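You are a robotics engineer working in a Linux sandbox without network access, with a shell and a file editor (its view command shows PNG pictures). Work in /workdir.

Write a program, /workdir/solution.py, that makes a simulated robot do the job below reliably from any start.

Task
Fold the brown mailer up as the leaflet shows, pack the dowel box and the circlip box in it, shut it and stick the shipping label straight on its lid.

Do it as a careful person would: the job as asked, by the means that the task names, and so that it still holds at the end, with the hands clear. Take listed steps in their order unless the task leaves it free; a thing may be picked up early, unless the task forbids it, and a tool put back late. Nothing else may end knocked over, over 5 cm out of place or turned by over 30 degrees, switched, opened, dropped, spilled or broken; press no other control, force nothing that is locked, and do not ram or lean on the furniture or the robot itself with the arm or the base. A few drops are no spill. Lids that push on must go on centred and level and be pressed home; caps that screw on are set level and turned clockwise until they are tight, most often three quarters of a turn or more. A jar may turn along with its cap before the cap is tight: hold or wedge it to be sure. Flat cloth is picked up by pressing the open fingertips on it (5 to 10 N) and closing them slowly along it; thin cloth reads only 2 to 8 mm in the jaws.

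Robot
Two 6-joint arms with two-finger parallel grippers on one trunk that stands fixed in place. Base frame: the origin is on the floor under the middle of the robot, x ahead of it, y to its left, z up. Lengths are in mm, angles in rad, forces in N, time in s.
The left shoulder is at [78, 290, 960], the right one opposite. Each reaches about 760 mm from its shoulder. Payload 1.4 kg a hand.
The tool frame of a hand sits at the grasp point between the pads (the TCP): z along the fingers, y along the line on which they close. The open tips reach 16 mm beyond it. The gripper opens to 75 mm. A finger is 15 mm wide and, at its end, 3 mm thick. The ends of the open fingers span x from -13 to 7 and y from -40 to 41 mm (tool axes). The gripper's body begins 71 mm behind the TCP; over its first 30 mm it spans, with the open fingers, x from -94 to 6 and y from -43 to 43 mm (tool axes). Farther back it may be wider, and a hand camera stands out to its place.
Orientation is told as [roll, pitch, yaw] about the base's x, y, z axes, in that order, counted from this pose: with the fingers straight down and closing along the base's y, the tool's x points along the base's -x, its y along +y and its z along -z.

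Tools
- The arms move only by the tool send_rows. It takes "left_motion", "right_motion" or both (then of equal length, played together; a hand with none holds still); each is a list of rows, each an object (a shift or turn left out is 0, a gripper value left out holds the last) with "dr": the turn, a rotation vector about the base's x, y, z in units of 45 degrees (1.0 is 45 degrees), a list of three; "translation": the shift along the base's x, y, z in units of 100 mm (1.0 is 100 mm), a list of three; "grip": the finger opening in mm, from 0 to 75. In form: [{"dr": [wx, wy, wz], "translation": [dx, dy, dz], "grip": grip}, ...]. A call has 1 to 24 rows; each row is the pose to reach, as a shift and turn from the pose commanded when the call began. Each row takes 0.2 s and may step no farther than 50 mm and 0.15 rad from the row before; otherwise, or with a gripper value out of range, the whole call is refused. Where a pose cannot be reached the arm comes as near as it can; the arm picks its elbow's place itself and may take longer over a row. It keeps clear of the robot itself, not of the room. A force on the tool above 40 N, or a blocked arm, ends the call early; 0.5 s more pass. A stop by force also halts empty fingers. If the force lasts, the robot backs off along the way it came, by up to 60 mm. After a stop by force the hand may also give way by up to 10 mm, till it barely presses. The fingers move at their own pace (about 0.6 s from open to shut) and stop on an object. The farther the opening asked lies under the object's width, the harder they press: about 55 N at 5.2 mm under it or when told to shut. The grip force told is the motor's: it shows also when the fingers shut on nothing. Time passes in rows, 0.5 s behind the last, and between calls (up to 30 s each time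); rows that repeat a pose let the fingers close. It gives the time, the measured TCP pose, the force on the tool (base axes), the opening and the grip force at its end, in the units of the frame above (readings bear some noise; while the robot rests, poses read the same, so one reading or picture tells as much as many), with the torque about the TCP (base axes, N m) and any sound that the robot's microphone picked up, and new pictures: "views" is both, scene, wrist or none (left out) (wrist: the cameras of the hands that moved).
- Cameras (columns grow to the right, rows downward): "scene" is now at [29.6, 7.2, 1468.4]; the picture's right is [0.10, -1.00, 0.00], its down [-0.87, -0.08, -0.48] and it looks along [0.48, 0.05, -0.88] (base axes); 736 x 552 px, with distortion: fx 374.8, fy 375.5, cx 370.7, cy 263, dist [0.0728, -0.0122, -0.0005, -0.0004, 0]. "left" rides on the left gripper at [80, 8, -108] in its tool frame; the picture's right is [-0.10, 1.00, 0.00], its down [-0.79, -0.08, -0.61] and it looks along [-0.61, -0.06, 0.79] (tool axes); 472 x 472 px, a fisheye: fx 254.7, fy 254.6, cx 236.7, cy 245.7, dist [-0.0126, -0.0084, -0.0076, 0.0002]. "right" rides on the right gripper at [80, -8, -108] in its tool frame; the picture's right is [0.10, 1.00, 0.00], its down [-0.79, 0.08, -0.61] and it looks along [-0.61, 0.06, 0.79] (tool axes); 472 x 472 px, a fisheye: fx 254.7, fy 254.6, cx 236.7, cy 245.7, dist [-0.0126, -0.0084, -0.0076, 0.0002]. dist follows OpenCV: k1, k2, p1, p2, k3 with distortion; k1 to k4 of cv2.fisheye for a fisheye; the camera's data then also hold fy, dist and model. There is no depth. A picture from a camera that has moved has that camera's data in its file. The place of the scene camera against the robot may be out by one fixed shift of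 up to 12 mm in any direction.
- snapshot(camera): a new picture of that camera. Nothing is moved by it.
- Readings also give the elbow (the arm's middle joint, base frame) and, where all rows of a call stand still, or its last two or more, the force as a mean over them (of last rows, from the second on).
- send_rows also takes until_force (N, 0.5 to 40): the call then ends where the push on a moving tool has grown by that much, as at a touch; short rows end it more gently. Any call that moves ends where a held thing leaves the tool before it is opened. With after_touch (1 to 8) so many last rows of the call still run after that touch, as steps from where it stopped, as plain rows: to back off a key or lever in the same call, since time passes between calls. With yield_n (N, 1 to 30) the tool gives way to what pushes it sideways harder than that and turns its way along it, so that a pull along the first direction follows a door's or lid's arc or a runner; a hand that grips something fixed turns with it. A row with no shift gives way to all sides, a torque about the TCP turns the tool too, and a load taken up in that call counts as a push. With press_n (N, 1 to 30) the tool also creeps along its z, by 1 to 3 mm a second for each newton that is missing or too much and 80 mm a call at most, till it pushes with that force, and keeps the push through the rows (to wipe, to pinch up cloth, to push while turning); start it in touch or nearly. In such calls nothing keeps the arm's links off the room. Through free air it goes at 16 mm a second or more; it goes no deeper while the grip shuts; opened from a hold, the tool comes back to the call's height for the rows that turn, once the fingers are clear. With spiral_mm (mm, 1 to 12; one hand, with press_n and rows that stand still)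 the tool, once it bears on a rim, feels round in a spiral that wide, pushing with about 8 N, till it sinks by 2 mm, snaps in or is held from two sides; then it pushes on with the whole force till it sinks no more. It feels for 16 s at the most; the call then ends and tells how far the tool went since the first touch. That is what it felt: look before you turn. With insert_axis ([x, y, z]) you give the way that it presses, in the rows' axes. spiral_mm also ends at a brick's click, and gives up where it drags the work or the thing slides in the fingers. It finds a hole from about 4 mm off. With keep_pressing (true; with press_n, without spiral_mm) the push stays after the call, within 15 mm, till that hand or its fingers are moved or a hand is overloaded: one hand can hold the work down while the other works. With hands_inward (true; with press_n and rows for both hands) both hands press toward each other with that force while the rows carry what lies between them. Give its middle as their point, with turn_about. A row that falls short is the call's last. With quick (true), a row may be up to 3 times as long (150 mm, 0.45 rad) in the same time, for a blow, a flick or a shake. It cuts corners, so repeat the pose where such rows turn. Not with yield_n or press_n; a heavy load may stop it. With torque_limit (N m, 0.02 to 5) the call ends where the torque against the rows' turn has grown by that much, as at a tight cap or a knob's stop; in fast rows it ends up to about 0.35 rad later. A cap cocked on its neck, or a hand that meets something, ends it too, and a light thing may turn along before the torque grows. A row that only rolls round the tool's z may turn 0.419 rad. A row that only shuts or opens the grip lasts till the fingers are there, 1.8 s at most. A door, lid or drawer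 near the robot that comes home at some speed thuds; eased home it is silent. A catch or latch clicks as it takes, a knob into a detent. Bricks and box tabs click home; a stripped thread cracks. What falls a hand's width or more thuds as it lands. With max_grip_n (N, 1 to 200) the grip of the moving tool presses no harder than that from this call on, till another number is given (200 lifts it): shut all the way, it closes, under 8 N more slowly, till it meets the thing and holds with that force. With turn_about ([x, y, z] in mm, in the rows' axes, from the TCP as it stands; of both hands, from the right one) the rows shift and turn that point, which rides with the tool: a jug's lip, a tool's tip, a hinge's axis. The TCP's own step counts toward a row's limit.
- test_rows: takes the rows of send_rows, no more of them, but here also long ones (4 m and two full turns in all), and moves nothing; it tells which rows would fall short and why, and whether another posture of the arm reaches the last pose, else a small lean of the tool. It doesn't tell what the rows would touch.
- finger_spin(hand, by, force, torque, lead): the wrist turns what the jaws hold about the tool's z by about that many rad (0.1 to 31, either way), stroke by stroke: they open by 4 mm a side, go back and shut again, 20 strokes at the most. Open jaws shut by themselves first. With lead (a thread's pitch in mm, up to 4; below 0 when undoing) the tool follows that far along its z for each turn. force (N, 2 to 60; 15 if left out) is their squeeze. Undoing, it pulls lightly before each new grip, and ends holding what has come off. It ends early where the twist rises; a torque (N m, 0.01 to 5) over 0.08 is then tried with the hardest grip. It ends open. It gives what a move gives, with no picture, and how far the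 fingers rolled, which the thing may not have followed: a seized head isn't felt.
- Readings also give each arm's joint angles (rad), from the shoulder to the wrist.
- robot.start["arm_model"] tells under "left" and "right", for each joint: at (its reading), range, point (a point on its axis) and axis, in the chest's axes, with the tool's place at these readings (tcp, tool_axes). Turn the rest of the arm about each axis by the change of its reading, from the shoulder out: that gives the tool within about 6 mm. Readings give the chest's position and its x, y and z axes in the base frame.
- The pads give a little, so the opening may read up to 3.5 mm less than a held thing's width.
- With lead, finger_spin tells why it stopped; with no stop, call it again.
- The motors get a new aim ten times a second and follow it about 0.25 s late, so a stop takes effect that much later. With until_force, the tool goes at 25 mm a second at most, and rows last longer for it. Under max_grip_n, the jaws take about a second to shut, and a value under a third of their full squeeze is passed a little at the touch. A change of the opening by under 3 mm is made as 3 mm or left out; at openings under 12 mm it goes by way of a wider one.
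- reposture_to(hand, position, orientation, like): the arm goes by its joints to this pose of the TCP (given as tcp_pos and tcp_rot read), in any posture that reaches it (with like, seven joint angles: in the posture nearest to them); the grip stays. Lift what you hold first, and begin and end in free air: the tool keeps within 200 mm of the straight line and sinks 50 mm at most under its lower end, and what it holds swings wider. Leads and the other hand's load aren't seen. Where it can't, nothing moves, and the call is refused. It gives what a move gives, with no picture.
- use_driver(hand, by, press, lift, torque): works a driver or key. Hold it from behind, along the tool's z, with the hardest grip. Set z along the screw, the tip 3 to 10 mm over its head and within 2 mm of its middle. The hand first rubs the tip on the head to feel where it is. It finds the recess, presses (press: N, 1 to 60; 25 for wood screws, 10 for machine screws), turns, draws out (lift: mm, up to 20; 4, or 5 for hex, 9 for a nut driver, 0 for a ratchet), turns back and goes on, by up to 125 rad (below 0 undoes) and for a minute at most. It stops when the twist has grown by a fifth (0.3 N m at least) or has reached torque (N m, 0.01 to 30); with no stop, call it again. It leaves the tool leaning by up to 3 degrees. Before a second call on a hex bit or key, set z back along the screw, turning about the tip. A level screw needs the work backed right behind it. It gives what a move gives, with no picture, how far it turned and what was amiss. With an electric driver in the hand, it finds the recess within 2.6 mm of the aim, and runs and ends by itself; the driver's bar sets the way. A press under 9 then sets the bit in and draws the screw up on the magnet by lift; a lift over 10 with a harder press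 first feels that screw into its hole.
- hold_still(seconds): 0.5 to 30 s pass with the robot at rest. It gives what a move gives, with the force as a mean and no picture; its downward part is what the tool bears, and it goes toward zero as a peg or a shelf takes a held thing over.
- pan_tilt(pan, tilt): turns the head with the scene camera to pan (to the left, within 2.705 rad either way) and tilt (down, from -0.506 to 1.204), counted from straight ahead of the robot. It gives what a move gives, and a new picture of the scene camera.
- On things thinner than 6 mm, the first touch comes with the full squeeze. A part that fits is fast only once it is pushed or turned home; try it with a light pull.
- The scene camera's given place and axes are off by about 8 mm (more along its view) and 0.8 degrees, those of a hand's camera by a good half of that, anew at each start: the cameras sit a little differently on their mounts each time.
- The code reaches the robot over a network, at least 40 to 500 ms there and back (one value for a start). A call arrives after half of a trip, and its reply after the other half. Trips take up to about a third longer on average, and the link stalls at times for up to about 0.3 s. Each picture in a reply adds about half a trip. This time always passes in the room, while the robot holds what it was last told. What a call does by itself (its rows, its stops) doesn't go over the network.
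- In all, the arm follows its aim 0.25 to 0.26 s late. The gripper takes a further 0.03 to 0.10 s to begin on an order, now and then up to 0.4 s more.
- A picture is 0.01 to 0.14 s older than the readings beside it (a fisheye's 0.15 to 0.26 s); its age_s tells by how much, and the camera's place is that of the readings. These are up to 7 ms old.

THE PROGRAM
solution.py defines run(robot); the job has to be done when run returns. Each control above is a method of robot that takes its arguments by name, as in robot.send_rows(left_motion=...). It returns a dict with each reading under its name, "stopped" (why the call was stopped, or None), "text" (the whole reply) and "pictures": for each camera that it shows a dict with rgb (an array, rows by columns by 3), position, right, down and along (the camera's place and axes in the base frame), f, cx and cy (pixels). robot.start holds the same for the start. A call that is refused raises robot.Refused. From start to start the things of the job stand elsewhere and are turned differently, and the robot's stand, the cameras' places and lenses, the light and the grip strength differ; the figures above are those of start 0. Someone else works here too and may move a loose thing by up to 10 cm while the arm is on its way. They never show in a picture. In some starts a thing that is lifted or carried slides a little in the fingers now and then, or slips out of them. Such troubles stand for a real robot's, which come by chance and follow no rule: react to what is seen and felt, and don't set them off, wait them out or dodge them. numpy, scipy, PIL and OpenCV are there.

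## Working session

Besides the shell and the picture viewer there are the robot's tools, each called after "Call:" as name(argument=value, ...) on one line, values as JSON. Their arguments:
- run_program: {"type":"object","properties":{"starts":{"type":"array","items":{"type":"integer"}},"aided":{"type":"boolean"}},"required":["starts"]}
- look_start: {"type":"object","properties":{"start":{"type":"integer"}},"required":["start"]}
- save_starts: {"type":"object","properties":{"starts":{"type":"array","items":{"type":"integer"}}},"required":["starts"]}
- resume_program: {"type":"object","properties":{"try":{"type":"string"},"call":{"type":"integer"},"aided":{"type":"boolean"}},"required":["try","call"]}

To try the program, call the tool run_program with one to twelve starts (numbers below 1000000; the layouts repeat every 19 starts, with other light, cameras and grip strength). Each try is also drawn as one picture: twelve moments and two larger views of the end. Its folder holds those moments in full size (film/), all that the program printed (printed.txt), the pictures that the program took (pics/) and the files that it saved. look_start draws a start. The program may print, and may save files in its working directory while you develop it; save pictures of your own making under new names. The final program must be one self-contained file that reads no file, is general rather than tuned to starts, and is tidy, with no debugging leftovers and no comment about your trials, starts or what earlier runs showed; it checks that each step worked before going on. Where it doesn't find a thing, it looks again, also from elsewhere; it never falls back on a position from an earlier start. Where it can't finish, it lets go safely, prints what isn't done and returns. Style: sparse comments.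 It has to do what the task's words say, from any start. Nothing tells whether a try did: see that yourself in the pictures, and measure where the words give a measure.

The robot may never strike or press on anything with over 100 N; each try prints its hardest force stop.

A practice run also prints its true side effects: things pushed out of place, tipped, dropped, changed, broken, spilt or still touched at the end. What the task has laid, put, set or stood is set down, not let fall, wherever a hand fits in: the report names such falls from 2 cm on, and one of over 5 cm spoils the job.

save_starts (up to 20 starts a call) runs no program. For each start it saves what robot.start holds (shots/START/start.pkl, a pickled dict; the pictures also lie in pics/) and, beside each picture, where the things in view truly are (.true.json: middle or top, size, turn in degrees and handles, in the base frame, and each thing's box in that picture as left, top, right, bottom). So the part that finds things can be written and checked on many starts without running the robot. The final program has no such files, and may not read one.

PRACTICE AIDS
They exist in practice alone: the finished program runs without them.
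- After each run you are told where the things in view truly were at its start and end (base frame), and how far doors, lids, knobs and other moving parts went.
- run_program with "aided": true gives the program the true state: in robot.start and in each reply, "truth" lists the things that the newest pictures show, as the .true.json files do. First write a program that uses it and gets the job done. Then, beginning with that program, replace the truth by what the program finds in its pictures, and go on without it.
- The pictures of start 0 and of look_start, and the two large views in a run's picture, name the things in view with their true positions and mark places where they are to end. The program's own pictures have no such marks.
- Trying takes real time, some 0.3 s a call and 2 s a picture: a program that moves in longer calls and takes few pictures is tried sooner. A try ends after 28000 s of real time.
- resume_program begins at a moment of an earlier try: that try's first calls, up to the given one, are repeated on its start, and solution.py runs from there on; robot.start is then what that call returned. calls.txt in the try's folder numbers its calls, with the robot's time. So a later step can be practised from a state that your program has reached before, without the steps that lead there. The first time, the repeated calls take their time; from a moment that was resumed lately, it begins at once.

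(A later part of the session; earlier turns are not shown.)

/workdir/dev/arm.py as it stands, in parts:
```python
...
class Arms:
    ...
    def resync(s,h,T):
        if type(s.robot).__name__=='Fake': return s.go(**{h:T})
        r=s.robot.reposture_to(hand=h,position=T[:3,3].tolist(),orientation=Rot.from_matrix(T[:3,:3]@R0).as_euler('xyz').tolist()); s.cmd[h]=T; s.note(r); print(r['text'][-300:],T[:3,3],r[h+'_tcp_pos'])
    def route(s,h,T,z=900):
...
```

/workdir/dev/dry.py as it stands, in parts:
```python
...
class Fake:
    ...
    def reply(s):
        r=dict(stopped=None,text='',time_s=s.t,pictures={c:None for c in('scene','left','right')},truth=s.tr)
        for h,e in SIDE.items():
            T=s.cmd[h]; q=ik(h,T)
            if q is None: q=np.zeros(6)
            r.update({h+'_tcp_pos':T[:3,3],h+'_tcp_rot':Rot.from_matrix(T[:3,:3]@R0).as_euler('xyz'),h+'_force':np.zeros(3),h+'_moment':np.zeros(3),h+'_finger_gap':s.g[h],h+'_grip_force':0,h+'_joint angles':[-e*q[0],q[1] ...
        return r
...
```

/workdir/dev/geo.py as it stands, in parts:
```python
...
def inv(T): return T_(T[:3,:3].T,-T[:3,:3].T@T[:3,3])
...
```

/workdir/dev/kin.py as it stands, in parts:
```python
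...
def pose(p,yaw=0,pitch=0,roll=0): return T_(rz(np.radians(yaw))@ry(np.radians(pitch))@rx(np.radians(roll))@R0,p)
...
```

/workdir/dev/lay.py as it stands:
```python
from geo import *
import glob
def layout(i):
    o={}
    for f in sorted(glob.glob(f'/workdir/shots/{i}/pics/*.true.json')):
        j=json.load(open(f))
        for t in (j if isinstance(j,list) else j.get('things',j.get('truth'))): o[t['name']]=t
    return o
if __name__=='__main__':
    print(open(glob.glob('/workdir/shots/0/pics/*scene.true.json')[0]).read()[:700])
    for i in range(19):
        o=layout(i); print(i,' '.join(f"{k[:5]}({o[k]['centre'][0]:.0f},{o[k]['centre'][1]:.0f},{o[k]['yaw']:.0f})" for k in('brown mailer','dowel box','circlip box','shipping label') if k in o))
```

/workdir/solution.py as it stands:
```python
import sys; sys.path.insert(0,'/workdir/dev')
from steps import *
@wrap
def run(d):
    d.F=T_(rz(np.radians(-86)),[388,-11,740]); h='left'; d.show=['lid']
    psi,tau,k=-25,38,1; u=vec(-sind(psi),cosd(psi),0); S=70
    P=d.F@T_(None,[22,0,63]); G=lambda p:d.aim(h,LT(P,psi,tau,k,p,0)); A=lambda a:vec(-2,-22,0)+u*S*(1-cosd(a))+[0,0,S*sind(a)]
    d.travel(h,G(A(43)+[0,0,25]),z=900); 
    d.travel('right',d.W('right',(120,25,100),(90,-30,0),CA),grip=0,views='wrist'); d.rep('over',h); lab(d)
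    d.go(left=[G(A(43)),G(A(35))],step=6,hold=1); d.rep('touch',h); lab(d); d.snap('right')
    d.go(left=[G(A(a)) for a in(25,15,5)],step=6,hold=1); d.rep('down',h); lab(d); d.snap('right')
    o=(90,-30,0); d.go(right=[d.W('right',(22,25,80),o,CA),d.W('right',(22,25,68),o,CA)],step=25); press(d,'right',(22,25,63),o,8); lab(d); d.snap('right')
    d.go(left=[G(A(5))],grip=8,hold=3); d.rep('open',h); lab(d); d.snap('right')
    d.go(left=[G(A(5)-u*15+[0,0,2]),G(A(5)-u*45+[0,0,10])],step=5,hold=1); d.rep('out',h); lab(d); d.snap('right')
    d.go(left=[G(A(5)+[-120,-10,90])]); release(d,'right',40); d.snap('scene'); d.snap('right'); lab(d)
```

View /workdir/v/a.png

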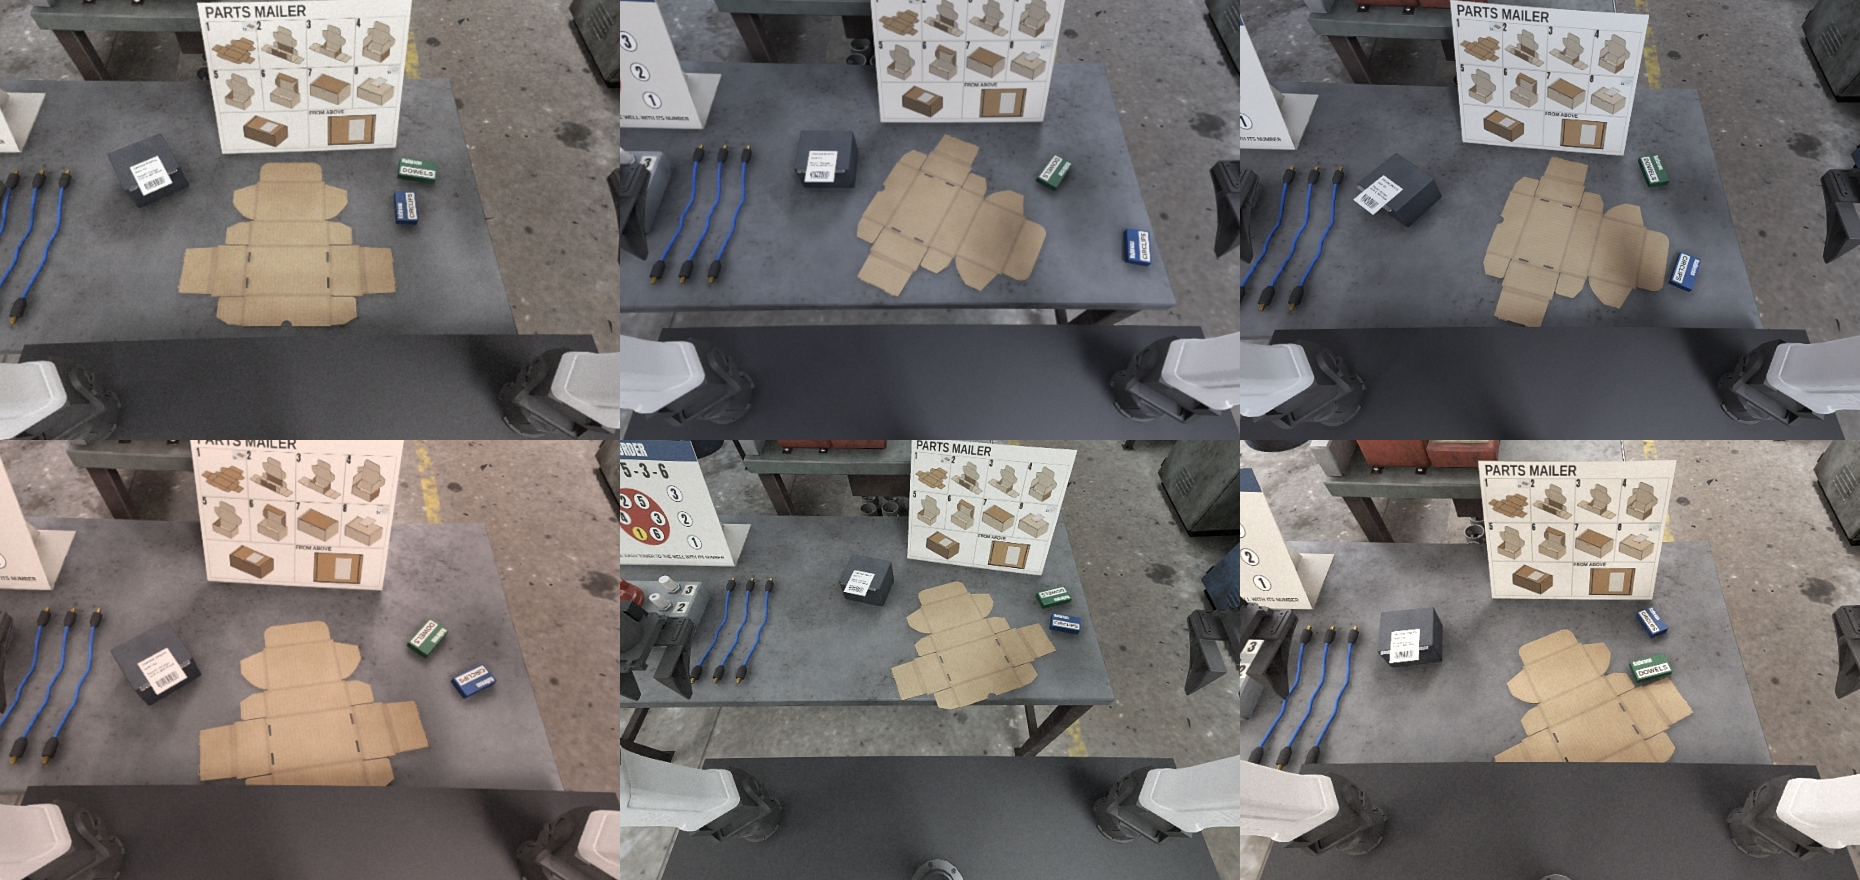

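```bash
cd /workdir && mkdir -p src && cat > src/a_geometry.py <<'E'
"""Folds a die-cut mailer, packs two boxes in it, shuts it and labels it.

Lengths are in mm, forces in N and angles in degrees (joint angles in rad).
The mailer's frame lies on the table under the middle of its floor, with X to
its right, Y toward its lid and Z up. Hand paths are written for the right hand
in that frame and mirrored for the left one.
"""
from itertools import product

import cv2
import numpy as np
from scipy.ndimage import map_coordinates
from scipy.optimize import least_squares
from scipy.spatial.transform import Rotation

TABLE = 740.0
RIGHT, LEFT = 1, -1


class Unfinished(Exception):
    """A step that could not be completed."""


# ---------------------------------------------------------------- geometry

def vec(*values):
    return np.array(values, float)


def sind(angle):
    return np.sin(np.radians(angle))


def cosd(angle):
    return np.cos(np.radians(angle))


def wrapped(angle, period=360):
    return (angle + period / 2) % period - period / 2


def axis_turn(i, j, angle):
    R = np.zeros(np.shape(angle) + (3, 3))
    R[..., 3 - i - j, 3 - i - j] = 1
    R[..., i, i] = R[..., j, j] = cosd(angle)
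    R[..., j, i] = sind(angle)
    R[..., i, j] = -R[..., j, i]
    return R


def rx(angle):
    return axis_turn(1, 2, angle)


def ry(angle):
    return axis_turn(2, 0, angle)


def rz(angle):
    return axis_turn(0, 1, angle)


def rotation(vector):
    return cv2.Rodrigues(np.array(vector, float))[0]


def rotvec(R):
    return Rotation.from_matrix(R).as_rotvec()


def frame(R=np.eye(3), p=(0, 0, 0)):
    T = np.zeros(np.shape(R)[:-2] + (4, 4))
    T[..., :3, :3] = R
    T[..., :3, 3] = p
    T[..., 3, 3] = 1
    return T


def shift(*p):
    return frame(p=p)


def nudge(error):
    return frame(rotation(error[3:]), error[:3])


def planar(place, z=TABLE):
    """Frame of a place (x, y, yaw), or of an array of places."""
    place = np.asarray(place, float)
    return frame(rz(place[..., 2]), place * [1, 1, 0] + [0, 0, z])


def inverse(T):
    return frame(T[:3, :3].T, -T[:3, :3].T @ T[:3, 3])


def apply(T, points):
    points = np.asarray(points, float)
    if points.ndim == 1:
        return T[..., :3, :3] @ points + T[..., :3, 3]
    return points @ np.swapaxes(T[..., :3, :3], -1, -2) + T[..., None, :3, 3]


def difference(A, B):
    return np.r_[B[:3, 3] - A[:3, 3], rotvec(B[:3, :3] @ A[:3, :3].T)]


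def blend(A, B, t):
    d = difference(A, B) * t
    return frame(rotation(d[3:]) @ A[:3, :3], A[:3, 3] + d[:3])


def along_outline(corners, spacing):
    corners = np.array(corners, float)
    return np.vstack([np.linspace(a, b, int(np.linalg.norm(b - a) / spacing) + 1, endpoint=False)
                      for a, b in zip(corners, np.roll(corners, -1, 0))])


def cuboid(xs, ys, zs):
    return np.array(list(product(xs, ys, zs)), float)


def cylinder(a, b, radius, rings=3):
    axis = vec(*b) - vec(*a)
    u, v = np.linalg.svd(axis[None])[2][1:]
    ring = [radius * (u * cosd(t) + v * sind(t)) for t in range(0, 360, 45)]
    return np.vstack([centre + ring for centre in np.linspace(a, b, rings)])


class Block:
    """An upright box in the room."""

    def __init__(self, place, size, foot=TABLE):
        self.place, self.size, self.foot = vec(*place), vec(*size), foot

    def distance(self, points):
        centre = planar(self.place, self.foot + self.size[2] / 2)
        out = abs((points - centre[:3, 3]) @ centre[:3, :3]) - self.size / 2
        return np.linalg.norm(np.maximum(out, 0), axis=-1) + np.minimum(out.max(-1), 0)

    def corners(self):
        x, y, z = self.size
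        return apply(planar(self.place, self.foot), cuboid((-x / 2, x / 2), (-y / 2, y / 2), (0, z)))


E
cat > src/b_arm.py <<'E'
# ---------------------------------------------------------------- the arms

DOWN = np.diag([-1.0, 1.0, -1.0])
LOWEST = vec(-2.5, -1.535, 0.35, -1.535, -1.535, -2.059)
HIGHEST = vec(2.5, 2.059, 3.054, 1.535, 1.535, 2.059)
STIFFNESS = vec(80, 80, 80, 12, 10, 10)           # N m / rad, of the joints' control
FLEX = vec(1.5, 1.5, 1.5, 12, 12, 12) * 1e-3      # rad / N m, unseen by the motors
MASSES = vec(1.2, 0.85, 0.4, 0.35, 0.55)
WRIST_TO_TCP = vec(44, 0, 166.3)
CHEST_PLATE = Block((0, 0, 0), (320, 760, 16), 877)

FINGER = np.array([(7, 0, 16), (-13, 0, 13), (7, 3, 16), (-13, 3, 13), (6, 9, -9), (-33, 5, -9),
                   (6, 18, -30), (-63, 8, -30), (6, 0, -52), (6, 28, -52), (-40, 28, -52),
                   (-94, 0, -50), (-94, 12, -50), (6, 33, -71), (-44, 33, -71), (-94, 33, -71)], float)
HAND = [cuboid((6, -44, -94), (-43, 0, 43), (-71, -85)), cylinder((-44, 0, -85), (-44, 0, -195), 30),
        cuboid((0, 35, 70), (-6, 6), (-114, -126)), cuboid((70, 102), (-20, 20), (-100, -136))]
WRIST = [cylinder((30, 0, 0), (100, 0, 0), 33), cylinder((60, 0, 0), (60, 0, 74), 30),
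         cylinder((0, -38, 74), (0, 38, 74), 36)]
FOREARM = cylinder((0, 0, 45), (245, 0, 60), 42, 6)
UPPER_ARM = cylinder((0, 0, 0), (0, 0, 290), 55, 4)

# Errors of an arm: shift of its base, joint offsets, shift and turn of its camera, share of flex.
ARM_ERROR = np.r_[[5.0] * 3, [0.03] * 3, [0.05] * 3, [3.5] * 3, [0.008] * 3, 0.2]


class Arm:
    """Kinematics of one arm, with the errors found by calibration."""

    def __init__(self, side):
        self.side = side
        self.name = 'right' if side == RIGHT else 'left'
        self.base = vec(60, -300 * side, 960)
        self.error = np.zeros(len(ARM_ERROR))

    def joints(self, reply):
        a, s = reply[self.name + '_joint angles'], self.side
        return vec(s * a[0], a[1], a[3], a[4], s * (np.pi / 2 - a[5]), -s * a[6])

    def read_pose(self, reply):
        turn = Rotation.from_euler('xyz', reply[self.name + '_tcp_rot']).as_matrix()
        return frame(turn @ DOWN, reply[self.name + '_tcp_pos'])

    def links(self, q):
        """Frames of the upper arm, forearm, wrist, hand's shaft and tool."""
        a = np.degrees(np.moveaxis(q, -1, 0))
        upper = frame(rz(a[0]), self.base) @ frame(ry(a[1]), (20, 0, 0))
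        fore = upper @ frame(ry(a[2] - 90), (0, 0, 264))
        wrist = fore @ frame(ry(a[3] - 90), (245, 0, 60)) @ shift(0, 0, -74)
        shaft = wrist @ frame(rx(a[4]))
        return upper, fore, wrist, shaft, shaft @ frame(rz(a[5]) @ DOWN) @ shift(*WRIST_TO_TCP)

    def forward(self, q):
        return self.links(q)[-1]

    def axes(self, q):
        upper, fore, wrist, shaft, tool = self.links(q)
        points = [self.base, upper[:3, 3], fore[:3, 3], apply(wrist, (0, 0, 74)), wrist[:3, 3], wrist[:3, 3]]
        return np.array(points), np.array([(0, 0, 1), *[upper[:3, 1]] * 3, wrist[:3, 0], shaft[:3, 2]]), tool

    def jacobian(self, q):
        points, axes, tool = self.axes(q)
        return np.vstack([np.cross(axes, tool[:3, 3] - points).T, axes.T])

    def solve(self, T):
        """Joint angles for a pose or an array of poses; out of reach, the arm is stretched."""
        R = T[..., :3, :3]
        w = T[..., :3, 3] - R @ WRIST_TO_TCP - self.base
        swing = np.arctan2(w[..., 1], w[..., 0])
        M = rz(-np.degrees(swing)) @ R @ DOWN
        pitch = np.arctan2(M[..., 0, 2], M[..., 2, 2])
        x = np.hypot(w[..., 0], w[..., 1]) - 20 + 74 * np.sin(pitch)
        z = w[..., 2] + 74 * np.cos(pitch)
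        fore = np.hypot(245, 60)
        bend = np.arccos(np.clip((x * x + z * z - 264 ** 2 - fore ** 2) / (2 * 264 * fore), -1, 1))
        shoulder = np.arctan2(x, z) - np.arctan2(fore * np.sin(bend), 264 + fore * np.cos(bend))
        elbow = bend + np.arctan2(60, 245)
        return np.stack([swing, shoulder, elbow, pitch + np.pi - shoulder - elbow,
                         np.arcsin(np.clip(-M[..., 1, 2], -1, 1)), np.arctan2(M[..., 1, 0], M[..., 1, 1])], -1)

    def sag(self, q):
        p, axes, tool = self.axes(q)
        centres = np.array([(p[1] + p[2]) / 2, (p[2] + p[3]) / 2, (p[3] + p[4]) / 2, p[4],
                            apply(tool, (-40, 0, -100))])
        levers = np.array([MASSES[max(j - 1, 0):] @ (centres[max(j - 1, 0):] - p[j]) for j in range(6)])
        return FLEX * (np.cross(levers, (0, 0, -9.81e-3)) * axes).sum(1)

    def true_joints(self, q, error=None):
        error = self.error if error is None else error
        return q + error[3:9] + (1 + error[15]) * self.sag(q)

    def true_pose(self, q, error=None):
        error = self.error if error is None else error
        return shift(*error[:3]) @ self.forward(self.true_joints(q, error))

    def joints_for(self, T):
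        """Readings at which the tool truly is at T, leaving out the sag."""
        return self.solve(shift(*-self.error[:3]) @ T) - self.error[3:9]

    def command(self, T, force=None, moment=None):
        """Pose to command so that the tool truly is at T and exerts that force and moment."""
        q = self.joints_for(T)
        q = q - (1 + self.error[15]) * self.sag(q)
        if force is not None:
            lead = self.jacobian(q).T @ np.r_[force, moment] / 1000 / STIFFNESS
            q = q + lead / max(1, abs(lead).max() / 0.225)
        return self.forward(np.clip(q, LOWEST + 0.02, HIGHEST - 0.02))

    def reachable(self, T):
        return self.forward(np.clip(self.solve(T), LOWEST + 0.01, HIGHEST - 0.01))

    def solids(self, q, opening):
        """Convex point sets that cover the fingers, hand, wrist, forearm and upper arm."""
        upper, fore, wrist, _, tool = [shift(*self.error[:3]) @ T for T in self.links(q)]
        finger = FINGER + (0, opening / 2, 0)
        return ([apply(tool, part) for part in (finger, finger * (1, -1, 1), *HAND)]
                + [apply(wrist, part) for part in WRIST] + [apply(fore, FOREARM), apply(upper, UPPER_ARM)])


def joint_room(q):
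    return np.degrees(np.minimum(q - LOWEST, HIGHEST - q).min(-1))


E
cat > src/c_mailer.py <<'E'
# ---------------------------------------------------------------- the mailer

def both_halves(half):
    return half + [(-x, y) for x, y in half[::-1] if x]


def cut_out():
    """Panels of the blank: name -> parent, point on the crease, its axis, outline."""
    panels = {
        'floor': (None, (0, 0), (1, 0), both_halves([(88, -54), (88, 54)])),
        'front': ('floor', (0, -54), (-1, 0),
                  both_halves([(0, -104.5), (7, -107.5), (10, -114.5), (85, -114.5), (85, -54)])),
        'back': ('floor', (0, 54), (1, 0), both_halves([(85, 54), (85, 115)])),
        'lid': ('back', (0, 115), (1, 0), both_halves([(78, 115), (78, 219.5)])),
        'tuck': ('lid', (0, 219.5), (1, 0), both_halves([(74, 219.5), (74, 255), (68.5, 267.5), (56, 273)])),
    }
    ear = [(85, 57.5), (131, 57.5), (135, 61.5), (135, 98), (110, 112.5), (85, 113.5)]
    inner = [(156, 51), (215.5, 48.5), (215.5, 38), (218.5, 37), (218.5, 20), (215.5, 19)]
    flaps = {
        'outer': ('floor', [(88, -55.5), (149.5, -55.5), (149.5, 55.5), (88, 55.5)]),
        'top': ('outer', [(149.5, -51), (156, -51), (156, 51), (149.5, 51)]),
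        'inner': ('top', inner + [(x, -y) for x, y in inner[::-1]]),
        'front ear': ('front', [(x, -y) for x, y in ear]),
        'back ear': ('back', ear),
        'wing': ('lid', [(78, 117.5), (90, 120.5), (100, 127), (115, 143), (129.5, 163), (129.5, 195), (78, 214)]),
    }
    for side, (name, (parent, outline)) in product((RIGHT, LEFT), flaps.items()):
        panels[name, side] = (parent if parent in panels else (parent, side), (outline[0][0] * side, 0),
                              (0, -side), [(x * side, y) for x, y in outline])
    return panels


PANELS = cut_out()
CARD = 3.0
RIMS = {name: along_outline(panel[3], 4) for name, panel in PANELS.items()}


class Mailer:
    """Where the mailer lies and how far each crease is folded."""

    def __init__(self, place, folds=()):
        self.place = vec(*place)
        self.folds = {**dict.fromkeys(PANELS, 0.0), **dict(folds)}

    @property
    def frame(self):
        return planar(self.place)

    def changed(self, folds=(), by=(0, 0, 0)):
        return Mailer(self.place + by, {**self.folds, **dict(folds)})

    def rims(self, depth):
        """Outline of each panel in the room, at that depth in the card."""
        frames, rims = {None: self.frame}, []
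        for name, (parent, point, axis, _) in PANELS.items():
            R, p = rotation(vec(*axis, 0) * np.radians(self.folds[name])), vec(*point, CARD / 2)
            frames[name] = frames[parent] @ frame(R, p - R @ p)
            rims.append(apply(frames[name], np.c_[RIMS[name], np.full(len(RIMS[name]), depth)]))
        return rims

    def edge_points(self):
        return np.vstack(self.rims(0) + self.rims(CARD))


def next_edge_points():
    sizes = [len(rim) for rim in RIMS.values()] * 2
    return np.concatenate([np.roll(np.arange(end - n, end), -1) for n, end in zip(sizes, np.cumsum(sizes))])


NEXT_EDGE_POINT = next_edge_points()


E
cat > src/d_vision.py <<'E'
# ---------------------------------------------------------------- pictures

class View:
    """A picture, its camera's place, and which of its pixels the robot may hide."""

    def __init__(self, picture):
        self.lens = picture
        self.rgb = cv2.GaussianBlur(np.asarray(picture['rgb'], np.float32), (0, 0), 0.7)
        u, _, v = np.linalg.svd(np.array([picture['right'], picture['down'], picture['along']], float).T)
        self.told = self.pose = frame(u @ v, picture['position'])
        self.free = np.ones(self.rgb.shape[:2], np.float32)

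    def project(self, points, pose=None):
        x, y, z = np.moveaxis(apply(inverse(self.pose if pose is None else pose), points), -1, 0)
        k = self.lens['dist']
        if self.lens['model'] == 'fisheye':
            r = np.hypot(x, y) + 1e-9
            t = np.minimum(np.arctan2(r, z), 1.5)
            scale = t * np.polyval([*k[3::-1], 1], t * t) / r
            a, b = x * scale, y * scale
        else:
            a, b = x / np.maximum(z, 20), y / np.maximum(z, 20)
            r2 = np.minimum(a * a + b * b, 2.5)
            scale = np.polyval([k[4], k[1], k[0], 1], r2)
            a, b = (a * scale + 2 * k[2] * a * b + k[3] * (r2 + 2 * a * a),
                    b * scale + k[2] * (r2 + 2 * b * b) + 2 * k[3] * a * b)
        return np.stack([self.lens['f'] * a + self.lens['cx'], self.lens['fy'] * b + self.lens['cy']], -1)

    def hide(self, solids):
        hidden = np.zeros(self.free.shape, np.uint8)
        camera = inverse(self.pose)
        for points in solids:
            points = np.vstack([points, (points + points.mean(0)) / 2, (points + np.roll(points, 1, 0)) / 2])
            points = points[apply(camera, points)[:, 2] > 25]
            if len(points) > 2:
                cv2.fillConvexPoly(hidden, cv2.convexHull(self.project(points).astype(np.int32)), 1)
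        if self.lens['model'] == 'fisheye':
            rows, columns = np.indices(hidden.shape)
            hidden[np.hypot(columns - self.lens['cx'], rows - self.lens['cy']) > 1.04 * self.lens['f']] = 1
        self.free = 1.0 - cv2.dilate(hidden, np.ones((5, 5), np.uint8)).astype(np.float32)

    def grey(self):
        """Colour of the table top, the bluest of the large things on it."""
        uv = self.project(cuboid(range(300, 620, 8), range(-300, 300, 8), [TABLE]))
        colours = np.stack([sample(cv2.blur(self.rgb[..., c], (5, 5)), uv) for c in range(3)], -1)
        colours = colours[(sample(self.free, uv) > 0.99) & (colours.min(1) > 35)]
        if len(colours) < 50:
            raise Unfinished('the table is not in view')
        order = np.argsort(colours[:, 0] / colours[:, 2])
        return np.median(colours[order[len(order) // 20:len(order) // 3]], 0)

    def balance(self, grey):
        self.rgb = self.rgb * (grey.mean() / grey).astype(np.float32)
        red, green, blue = np.moveaxis(self.rgb, -1, 0)
        self.light = self.rgb.mean(-1)
        self.warmth = red - blue
        self.card = np.clip(np.log((red + 6) / (blue + 6)) / 0.25 - 0.75, 0, 1) * (green > 0.55 * red)

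    def from_above(self, image, xs, ys, z=TABLE):
        uv = self.project(cuboid(xs, ys, [z]))
        return sample(image, uv).reshape(len(xs), len(ys)).astype(np.float32)


def sample(image, uv):
    return map_coordinates(image, [uv[..., 1], uv[..., 0]], order=1, cval=0)


def silhouette(view, mailer, zoom=1):
    mask = np.zeros(np.array(view.free.shape) * zoom, np.uint8)
    for depth in np.linspace(0, CARD, 4):
        for rim in mailer.rims(depth):
            uv = (view.project(rim) + 0.5) * zoom - 0.5
            cv2.fillPoly(mask, [np.round(uv * 8).astype(np.int32)], 1, shift=3)
    return mask


def likeness(view, mailer):
    """Pixels of card less other pixels within the mailer's outline."""
    return float((silhouette(view, mailer) * view.free * (2 * view.card - 1)).sum())


def find_steps(image, uv, normals, reach, allowed):
    """Offsets along the normals at which the image steps down, and where it does."""
    width = max(1.5, reach / 6)
    stride = width / 3
    offsets = np.arange(-reach - width, reach + width + stride, stride)
    spots = uv[:, None] + normals[:, None] * offsets[None, :, None]
    profile = sample(image, spots)
    inside, outside, offsets = spots[:, :-6], spots[:, 6:], offsets[3:-3]
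    drop = np.maximum(profile[:, :-6] - profile[:, 6:], 0)
    merit = drop * allowed(inside, outside) / (1 + (offsets / reach) ** 2)
    best = merit.argmax(1)
    rows = np.arange(len(uv))
    weights = np.maximum(drop - 0.6 * drop[rows, best][:, None], 0)
    weights = weights * (abs(offsets - offsets[best][:, None]) <= 1.5 * width) + 1e-9
    return weights @ offsets / weights.sum(1), merit[rows, best] > 6


def card_edges(view, mailer, reach):
    """Edge points on the mailer's outline, their normals and the pixels at which they are seen."""
    uv = view.project(mailer.edge_points())
    tangent = uv[NEXT_EDGE_POINT] - uv
    length = np.linalg.norm(tangent, axis=1)
    normal = tangent[:, ::-1] * (1, -1) / (length[:, None] + 1e-9)
    mask = silhouette(view, mailer, 3)

    def covered(offset):
        return sample(mask, (uv + tangent / 2 + normal * offset + 0.5) * 3 - 0.5) > 0

    normal[covered(0.7)] *= -1
    index = np.flatnonzero(~covered(0.7) & ~covered(2) & ~covered(3.5) & covered(-0.7) & covered(-2.5)
                           & (length > 0.5) & (sample(view.free, uv) > 0.99))

    def allowed(inside, outside):
        return ((sample(view.card, inside) > 0.6) & (sample(view.card, outside) < 0.75)
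                & (sample(view.free, inside) > 0.99) & (sample(view.free, outside) > 0.99))

    middle, normal = (uv + tangent / 2)[index], normal[index]
    offset, found = find_steps(view.warmth, middle, normal, reach, allowed)
    return index[found], normal[found], (uv[index] + normal * offset[:, None])[found], len(index)


def fit_camera(view, mailer):
    """Camera's pose in the mailer's frame, its covariance, and the share of the outline that fits."""
    start = view.pose
    error = np.zeros(6)
    spread = vec(40, 40, 40, 0.15, 0.15, 0.15)
    scale = view.lens['f'] / np.linalg.norm(start[:3, 3] - mailer.frame[:3, 3])
    points = mailer.edge_points()
    for reach in np.maximum(vec(45, 35, 25, 16, 10, 6, 4, 3) * scale, 2.5):
        index, normal, seen, count = card_edges(view, mailer, reach)

        def misfit(e):
            off = ((view.project(points[index], start @ nudge(e)) - seen) * normal).sum(1)
            return np.r_[off, e / spread]

        fit = least_squares(misfit, error, loss='cauchy', f_scale=reach / 5, x_scale=spread, max_nfev=12)
        error = fit.x
        view.pose = start @ nudge(error)
    pose, view.pose = view.pose, start
    share = (abs(fit.fun[:-6]) < 1.2).sum() / max(count, 150)
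    return inverse(mailer.frame) @ pose, np.linalg.inv(fit.jac.T @ fit.jac) * 4, share


def fit_mailer(views, mailer, doubts, reach=14):
    """Refines the place and the folds in doubts (crease -> spread); also gives the share that fits."""
    names = list(doubts)
    spread = np.r_[reach, reach, reach / 2, [doubts[name] for name in names]]
    start, error = mailer, np.zeros(len(spread))

    def varied(e):
        return start.changed({name: start.folds[name] + d for name, d in zip(names, e[3:])}, e[:3])

    scales = [v.lens['f'] / np.linalg.norm(v.pose[:3, 3] - mailer.frame[:3, 3]) for v in views]
    for span in np.geomspace(reach * 1.5, 4, 5):
        edges = [card_edges(v, mailer, max(span * k, 2.5)) for v, k in zip(views, scales)]

        def misfit(e):
            points = varied(e).edge_points()
            off = [((v.project(points[index]) - seen) * normal).sum(1) / k
                   for v, k, (index, normal, seen, _) in zip(views, scales, edges)]
            return np.concatenate(off + [2 * e / spread])

        fit = least_squares(misfit, error, loss='cauchy', f_scale=span / 4, x_scale=spread, max_nfev=8)
        error = fit.x
        mailer = varied(error)
    return mailer, (abs(fit.fun[:-len(spread)]) < 2.2).sum() / max(sum(e[3] for e in edges), 40)


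def find_blank(view):
    """The flat blank, by matching its outline at every turn."""
    xs, ys = np.arange(-100, 950, 5), np.arange(-650, 650, 5)
    evidence = view.from_above((2 * view.card - 1) * view.free, xs, ys)
    best = (0, None)
    for yaw in range(-180, 180, 4):
        shape = np.zeros((125, 125), np.uint8)
        for rim in Mailer((0, 0, yaw)).rims(0):
            cv2.fillPoly(shape, [np.round(rim[:, 1::-1] / 5 + 62).astype(np.int32)], 1)
        template = 2.0 * shape - cv2.dilate(shape, np.ones((9, 9), np.uint8))
        match = cv2.matchTemplate(evidence, template.astype(np.float32), cv2.TM_CCORR) / shape.sum()
        _, value, _, (j, i) = cv2.minMaxLoc(match)
        if value > best[0]:
            best = (value, (xs[i + 62], ys[j + 62], yaw))
    if best[0] < 0.5:
        return None
    mailer, share = fit_mailer([view], Mailer(best[1]), {})
    return mailer if share > 0.5 else None


E
cat > build.py <<'E'
import glob
def text(): return ''.join(open(f).read() for f in sorted(glob.glob('/workdir/src/*.py'))).rstrip()+'\n'
def build(out='/workdir/dev/core.py'): open(out,'w').write(text())
if __name__=='__main__':
    import sys
    build()
    if len(sys.argv)>1: open('/workdir/solution.py','w').write(text() if sys.argv[1]=='final' else "import sys; sys.path.insert(0,'/workdir/dev')\nfrom wrap import run\n")
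E
python build.py; cat > /tmp/t1.py <<'E'
import sys,pickle,time; sys.path.insert(0,'/workdir/dev')
from core import *
from lay import layout
np.set_printoptions(precision=1,suppress=True,linewidth=200)
arms={s:Arm(s) for s in(1,-1)}
def view(r,c):
    v=View(r['pictures'][c]); sol=[CHEST_PLATE.corners()]
    for a in arms.values(): sol+=a.solids(a.true_joints(a.joints(r)),r[a.name+'_finger_gap'])
    v.hide(sol); g=v.grey(); v.balance(g); return v,g
ims=[]
for i in range(19):
    r=pickle.load(open(f'/workdir/shots/{i}/start.pkl','rb')); t=time.time(); v,g=view(r,'scene'); m=find_blank(v); o=layout(i)['brown mailer']
    print(i,g,None if m is None else m.place-[*o['centre'][:2],o['yaw']],round(time.time()-t,1),abs(arms[1].forward(arms[1].joints(r))-arms[1].read_pose(r)).max().round(2))
    if i in(0,2,6,7,12,13): ims.append(np.dstack([v.card*255,v.card*255,(1-v.free)*120+v.card*135]).astype(np.uint8)[30:470,60:680])
cv2.imwrite('/workdir/v/a.png',cv2.resize(np.vstack([np.hstack(ims[:3]),np.hstack(ims[3:])]),None,fx=.7,fy=.7))
E
python /tmp/t1.py
```

```text
0 [107.  106.4 107.3] None 0.5 0.08
1 [102.5 106.6 116.6] [25.3 -4.5  1. ] 0.8 0.2
2 [107.4 105.2 110.4] None 0.5 0.16
3 [ 94.7  96.4 101.6] None 0.5 0.3
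4 [ 99.7  98.9 100.8] [-4.6 -2.1  1.1] 0.8 0.51
5 [119.1 119.1 121.8] None 0.5 0.31
6 [128.7 117.  115.4] None 0.5 0.35
7 [106.3 108.2 106.6] None 0.5 0.14
8 [119.7 123.6 128.5] [-6.4  3.8 -1.1] 0.8 0.08
9 [118.6 115.1 110. ] None 0.5 0.22
10 [134.7 131.2 130.4] None 0.5 0.3
11 [109.3 116.1 118.2] None 0.5 0.31
12 [89.7 86.1 85.2] None 0.9 0.36
13 [138.9 137.8 137.6] None 0.5 0.39
14 [128.2 132.3 138.4] None 0.5 0.53
15 [124.9 125.2 129.9] None 0.5 0.33
16 [93.  94.5 96.5] [  0.2 -10.8   0.5] 0.8 0.26
17 [140.6 140.3 149.3] None 0.5 0.09
18 [102.7 108.1 117.2] None 0.5 0.18
```

View /workdir/v/a.png

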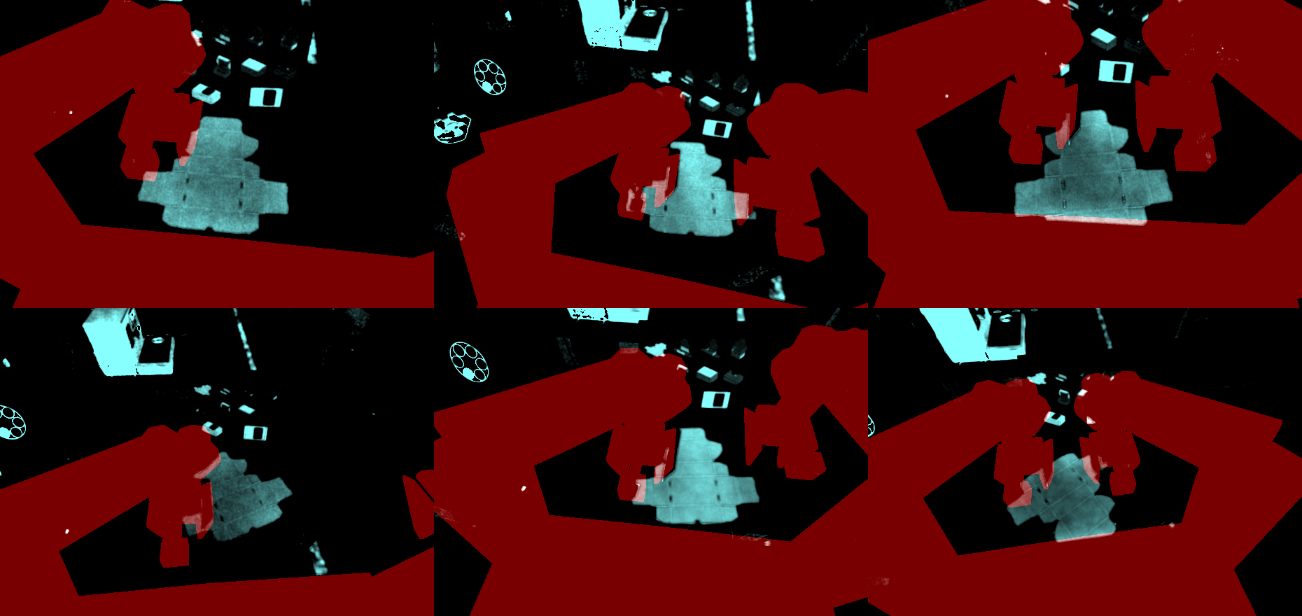

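```bash
cd /workdir && python - <<'E'
s=open('src/d_vision.py').read()
a=s.index("    def grey(self):"); b=s.index("    def from_above")
s=s[:a]+'''    def tint(self):
        """Colour of the table top, and how much redder the card shows in this camera."""
        uv = self.project(cuboid(range(280, 600, 8), range(-280, 280, 8), [TABLE]))
        colours = np.stack([sample(cv2.blur(self.rgb[..., c], (5, 5)), uv) for c in range(3)], -1)
        colours = colours[(sample(self.free, uv) > 0.99) & (colours.min(1) > 35)]
        if len(colours) < 50:
            raise Unfinished('the table is not in view')
        redness = np.log((colours[:, 0] + 6) / (colours[:, 2] + 6))
        low, high = np.percentile(redness, (15, 92))
        return np.median(colours[abs(redness - low) < 0.04], 0), max(high - low, 0.2)

    def balance(self, grey, redness):
        self.rgb = self.rgb * (grey.mean() / grey).astype(np.float32)
        red, _, blue = np.moveaxis(self.rgb, -1, 0)
        self.light = self.rgb.mean(-1)
        self.warmth = red - blue
        self.card = np.clip(2.5 * np.log((red + 6) / (blue + 6)) / redness - 0.75, 0, 1)

'''+s[b:]
open('src/d_vision.py','w').write(s)
E
python build.py; sed -i 's/g=v.grey(); v.balance(g)/g=v.tint(); v.balance(*g)/' /tmp/t1.py; python /tmp/t1.py
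cat > /tmp/t2.py <<'E'
exec(open('/tmp/t1.py').read().split('ims=[]')[0])
ims=[]
for i in(0,1,3,6,7,10):
    log=pickle.load(open(f'/workdir/runs/082_start{i}/log.pkl','rb')); v,g=view(log[0]['r'],'scene'); m=find_blank(v); o=layout(i)['brown mailer']
    print(i,g,m.place-[*o['centre'][:2],o['yaw']]); 
    P,C,sh=fit_camera(v,m); print('  scene',difference(v.pose,m.frame@P)*[1,1,1,57,57,57],round(sh,2),np.sqrt(np.diag(C))*[1,1,1,57,57,57])
    for c in('left','right'):
        out=''
        for l in log[1:9]:
            v,g=view(l['r'],c); t=time.time(); P,C,sh=fit_camera(v,m); d=difference(v.pose,m.frame@P); out+=f' | {g[1]:.2f} {np.linalg.norm(d[:3]):.0f} {np.linalg.norm(d[3:])*57:.1f} {sh:.2f}'
            if i==6 and c=='left':
                im=v.rgb.clip(0,255).astype(np.uint8)[...,::-1].copy(); im[v.free<.5]//=2
                for pose,col in((v.pose,(0,0,255)),(m.frame@P,(0,255,0))):
                    for u in v.project(np.vstack(m.rims(3)),pose).round().astype(int): cv2.circle(im,tuple(u.tolist()),0,col,-1)
                ims.append(im)
        print('  ',c,out,round(time.time()-t,2))
cv2.imwrite('/workdir/v/a.png',np.vstack([np.hstack(ims[:4]),np.hstack(ims[4:])]))
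E
python /tmp/t2.py
```

```text
0 (array([103.8, 102.7, 103.5], dtype=float32), np.float64(0.3511333385063335)) [5.3 3.8 1.2] 0.7 0.08
1 (array([101.3, 105.4, 115.2], dtype=float32), np.float64(0.40010659322142605)) [25.  -4.5  1. ] 0.7 0.2
2 (array([104.1, 101.7, 106.5], dtype=float32), np.float64(0.389550254214555)) [ 13.8 -13.9   0.3] 0.7 0.16
3 (array([ 91.8,  93.9, 100.7], dtype=float32), np.float64(0.39697376772761345)) [12.1 15.1  0. ] 0.7 0.3
4 (array([96.2, 95.2, 97.3], dtype=float32), np.float64(0.4184695417061448)) [-4.8 -2.6  1.2] 0.6 0.51
5 (array([120.8, 121. , 124. ], dtype=float32), np.float64(0.3569109142199159)) [-5.6 -1.8 -0.8] 0.7 0.31
6 (array([127.4, 115.6, 113.9], dtype=float32), np.float64(0.34155737280845644)) [ -3.8 -12.   -1. ] 0.8 0.35
7 (array([101.5, 104.8, 105.9], dtype=float32), np.float64(0.3087596562691033)) [ 11.4 -14.3   0.4] 0.7 0.14
8 (array([115. , 118.3, 122.6], dtype=float32), np.float64(0.396592628210783)) [-7.4  3.3 -0.9] 0.6 0.08
9 (array([114.2, 111.2, 107.5], dtype=float32), np.float64(0.3800087969750166)) [13.8 -9.1  0.4] 0.5 0.22
10 (array([126.5, 123.1, 122.3], dtype=float32), np.float64(0.3260700350999832)) [ 19.  -10.8  -0.6] 0.5 0.3
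11 (array([110.5, 117.5, 120.3], dtype=float32), np.float64(0.39454907171428205)) [-16.   -9.1  -0.2] 0.5 0.31
12 (array([92.5, 88.4, 87.6], dtype=float32), np.float64(0.39472377993166446)) [ -2.6 -21.7  -0.4] 0.5 0.36
13 (array([138.1, 136.9, 137.4], dtype=float32), np.float64(0.3071299576759338)) [  3.3 -13.   -0.3] 0.5 0.39
14 (array([127.7, 131.6, 137.5], dtype=float32), np.float64(0.3273264092206955)) [ 2.9  1.1 -0.2] 0.5 0.53
15 (array([124.4, 124.6, 129. ], dtype=float32), np.float64(0.30260943606495855)) [  2.4 -12.3   0.3] 0.5 0.33
16 (array([90.1, 91.3, 92.9], dtype=float32), np.float64(0.37690021842718124)) [  0.1 -10.9   0.5] 0.6 0.26
17 (array([133.2, 133. , 141.5], dtype=float32), np.float64(0.40680945776402955)) [-3.8  3.1  0.7] 0.6 0.09
18 (array([104.5, 111.4, 122.4], dtype=float32), np.float64(0.3955189111828804)) [-0.7 -2.1  0. ] 0.5 0.18
0 (array([104.4, 103.3, 104.3], dtype=float32), np.float64(0.3536776310857385)) [5.1 4.1 1.2]
  scene [ 5.7 -1.8 -8.   0.1  0.2  0.1] 1.0 [8.3 6.1 1.7 0.4 0.6 0.2]
   left  | 0.39 8 4.8 0.98 | 0.37 11 5.7 0.96 | 0.34 11 6.5 0.98 | 0.36 13 4.8 0.95 | 0.36 12 4.8 0.86 | 0.36 13 4.4 0.97 | 0.35 11 6.0 0.99 | 0.39 11 4.4 0.98 0.13
   right  | 0.37 4 4.6 0.96 | 0.36 8 5.1 0.98 | 0.34 15 4.1 0.98 | 0.35 19 3.6 0.96 | 0.39 20 2.7 0.94 | 0.38 22 3.0 0.98 | 0.34 15 3.4 0.98 | 0.40 10 2.9 0.98 0.18
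1 (array([ 99.5, 103.3, 112.9], dtype=float32), np.float64(0.39870774120092395)) [24.6  0.4  0.9]
  scene [13.3  4.6 -1.6 -0.3  0.8  0. ] 0.99 [6.5 5.8 2.2 0.4 0.4 0.2]
   left  | 0.40 24 1.7 0.98 | 0.40 24 1.4 0.96 | 0.38 20 1.1 0.99 | 0.39 25 1.2 0.99 | 0.40 27 1.3 0.97 | 0.39 27 1.1 0.89 | 0.38 24 1.5 0.95 | 0.40 24 1.1 0.98 0.26
   right  | 0.40 32 2.1 0.93 | 0.40 34 2.2 0.92 | 0.39 32 3.3 0.80 | 0.40 34 2.9 0.81 | 0.40 32 3.0 0.90 | 0.41 35 2.1 0.93 | 0.39 30 3.8 0.81 | 0.40 34 3.4 0.85 0.14
3 (array([ 94.1,  96.5, 103.6], dtype=float32), np.float64(0.3804212015122175)) [13.2 15.2 -0. ]
  scene [  0.6  10.8 -10.6  -0.8  -0.2  -0.1] 0.99 [6.9 5.9 2.  0.4 0.5 0.2]
   left  | 0.39 23 2.0 0.97 | 0.38 22 2.4 0.96 | 0.37 24 3.2 0.98 | 0.38 22 2.4 0.96 | 0.35 18 1.9 0.99 | 0.35 18 1.7 0.55 | 0.38 21 2.8 0.99 | 0.39 20 1.9 0.95 0.12
   right  | 0.40 22 2.7 0.96 | 0.40 24 2.7 0.89 | 0.38 12 2.1 0.89 | 0.40 12 2.3 0.86 | 0.40 8 2.2 0.89 | 0.40 18 4.7 0.91 | 0.38 11 2.6 0.84 | 0.39 12 2.5 0.82 0.2
6 (array([127.3, 115.7, 114. ], dtype=float32), np.float64(0.30295287393033504)) [ -4.7 -11.   -1. ]
  scene [  1.8   8.4 -15.1  -0.2  -0.3  -0.5] 0.99 [11.7  7.   1.6  0.5  0.8  0.2]
   left  | 0.34 24 2.4 0.90 | 0.33 29 3.3 0.93 | 0.30 19 2.1 0.96 | 0.31 18 2.0 0.95 | 0.29 18 1.7 0.96 | 0.33 14 1.3 0.91 | 0.29 18 0.9 0.98 | 0.35 14 2.6 0.96 0.19
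   right  | 0.33 19 3.0 0.89 | 0.33 18 2.7 0.98 | 0.30 27 2.0 0.98 | 0.31 26 2.8 0.98 | 0.30 22 2.1 0.98 | 0.34 27 2.2 0.99 | 0.30 27 1.9 0.98 | 0.35 25 2.2 0.98 0.18
7 (array([117.6, 121.3, 122.4], dtype=float32), np.float64(0.3502449195459485)) [ 11.6 -12.1   0.5]
  scene [  3.1 -10.1   1.5   0.6   0.2   0.2] 1.0 [7.3 7.1 3.7 0.5 0.5 0.2]
   left  | 0.38 18 2.4 0.93 | 0.34 20 2.4 0.94 | 0.35 12 1.7 1.00 | 0.34 10 1.8 0.94 | 0.37 13 1.8 0.90 | 0.34 14 2.2 0.97 | 0.36 14 2.1 0.97 | 0.36 10 1.0 0.98 0.17
   right  | 0.37 12 4.7 0.83 | 0.37 22 5.3 0.95 | 0.37 16 5.3 0.96 | 0.34 25 5.3 0.98 | 0.37 31 4.9 0.98 | 0.36 32 4.3 0.97 | 0.37 26 5.6 0.90 | 0.37 25 4.3 0.97 0.2
10 (array([124.9, 121.6, 120.2], dtype=float32), np.float64(0.32906906096264715)) [ 17.4 -11.6  -0.5]
  scene [ 10.7 -12.4  -1.    0.7   0.6   0.3] 0.98 [12.4  9.6  2.6  0.7  0.9  0.2]
   left  | 0.34 28 4.5 0.85 | 0.33 32 4.0 0.88 | 0.31 34 2.9 0.94 | 0.32 36 3.4 0.93 | 0.28 28 2.6 0.79 | 0.30 34 4.4 0.96 | 0.32 29 3.0 0.90 | 0.34 30 3.7 0.86 0.13
   right  | 0.35 23 2.4 0.93 | 0.34 23 3.1 0.93 | 0.34 20 3.0 0.97 | 0.32 18 2.4 0.98 | 0.33 17 1.8 0.95 | 0.36 20 1.7 0.92 | 0.33 15 2.7 0.92 | 0.35 23 1.8 0.90 0.13
```

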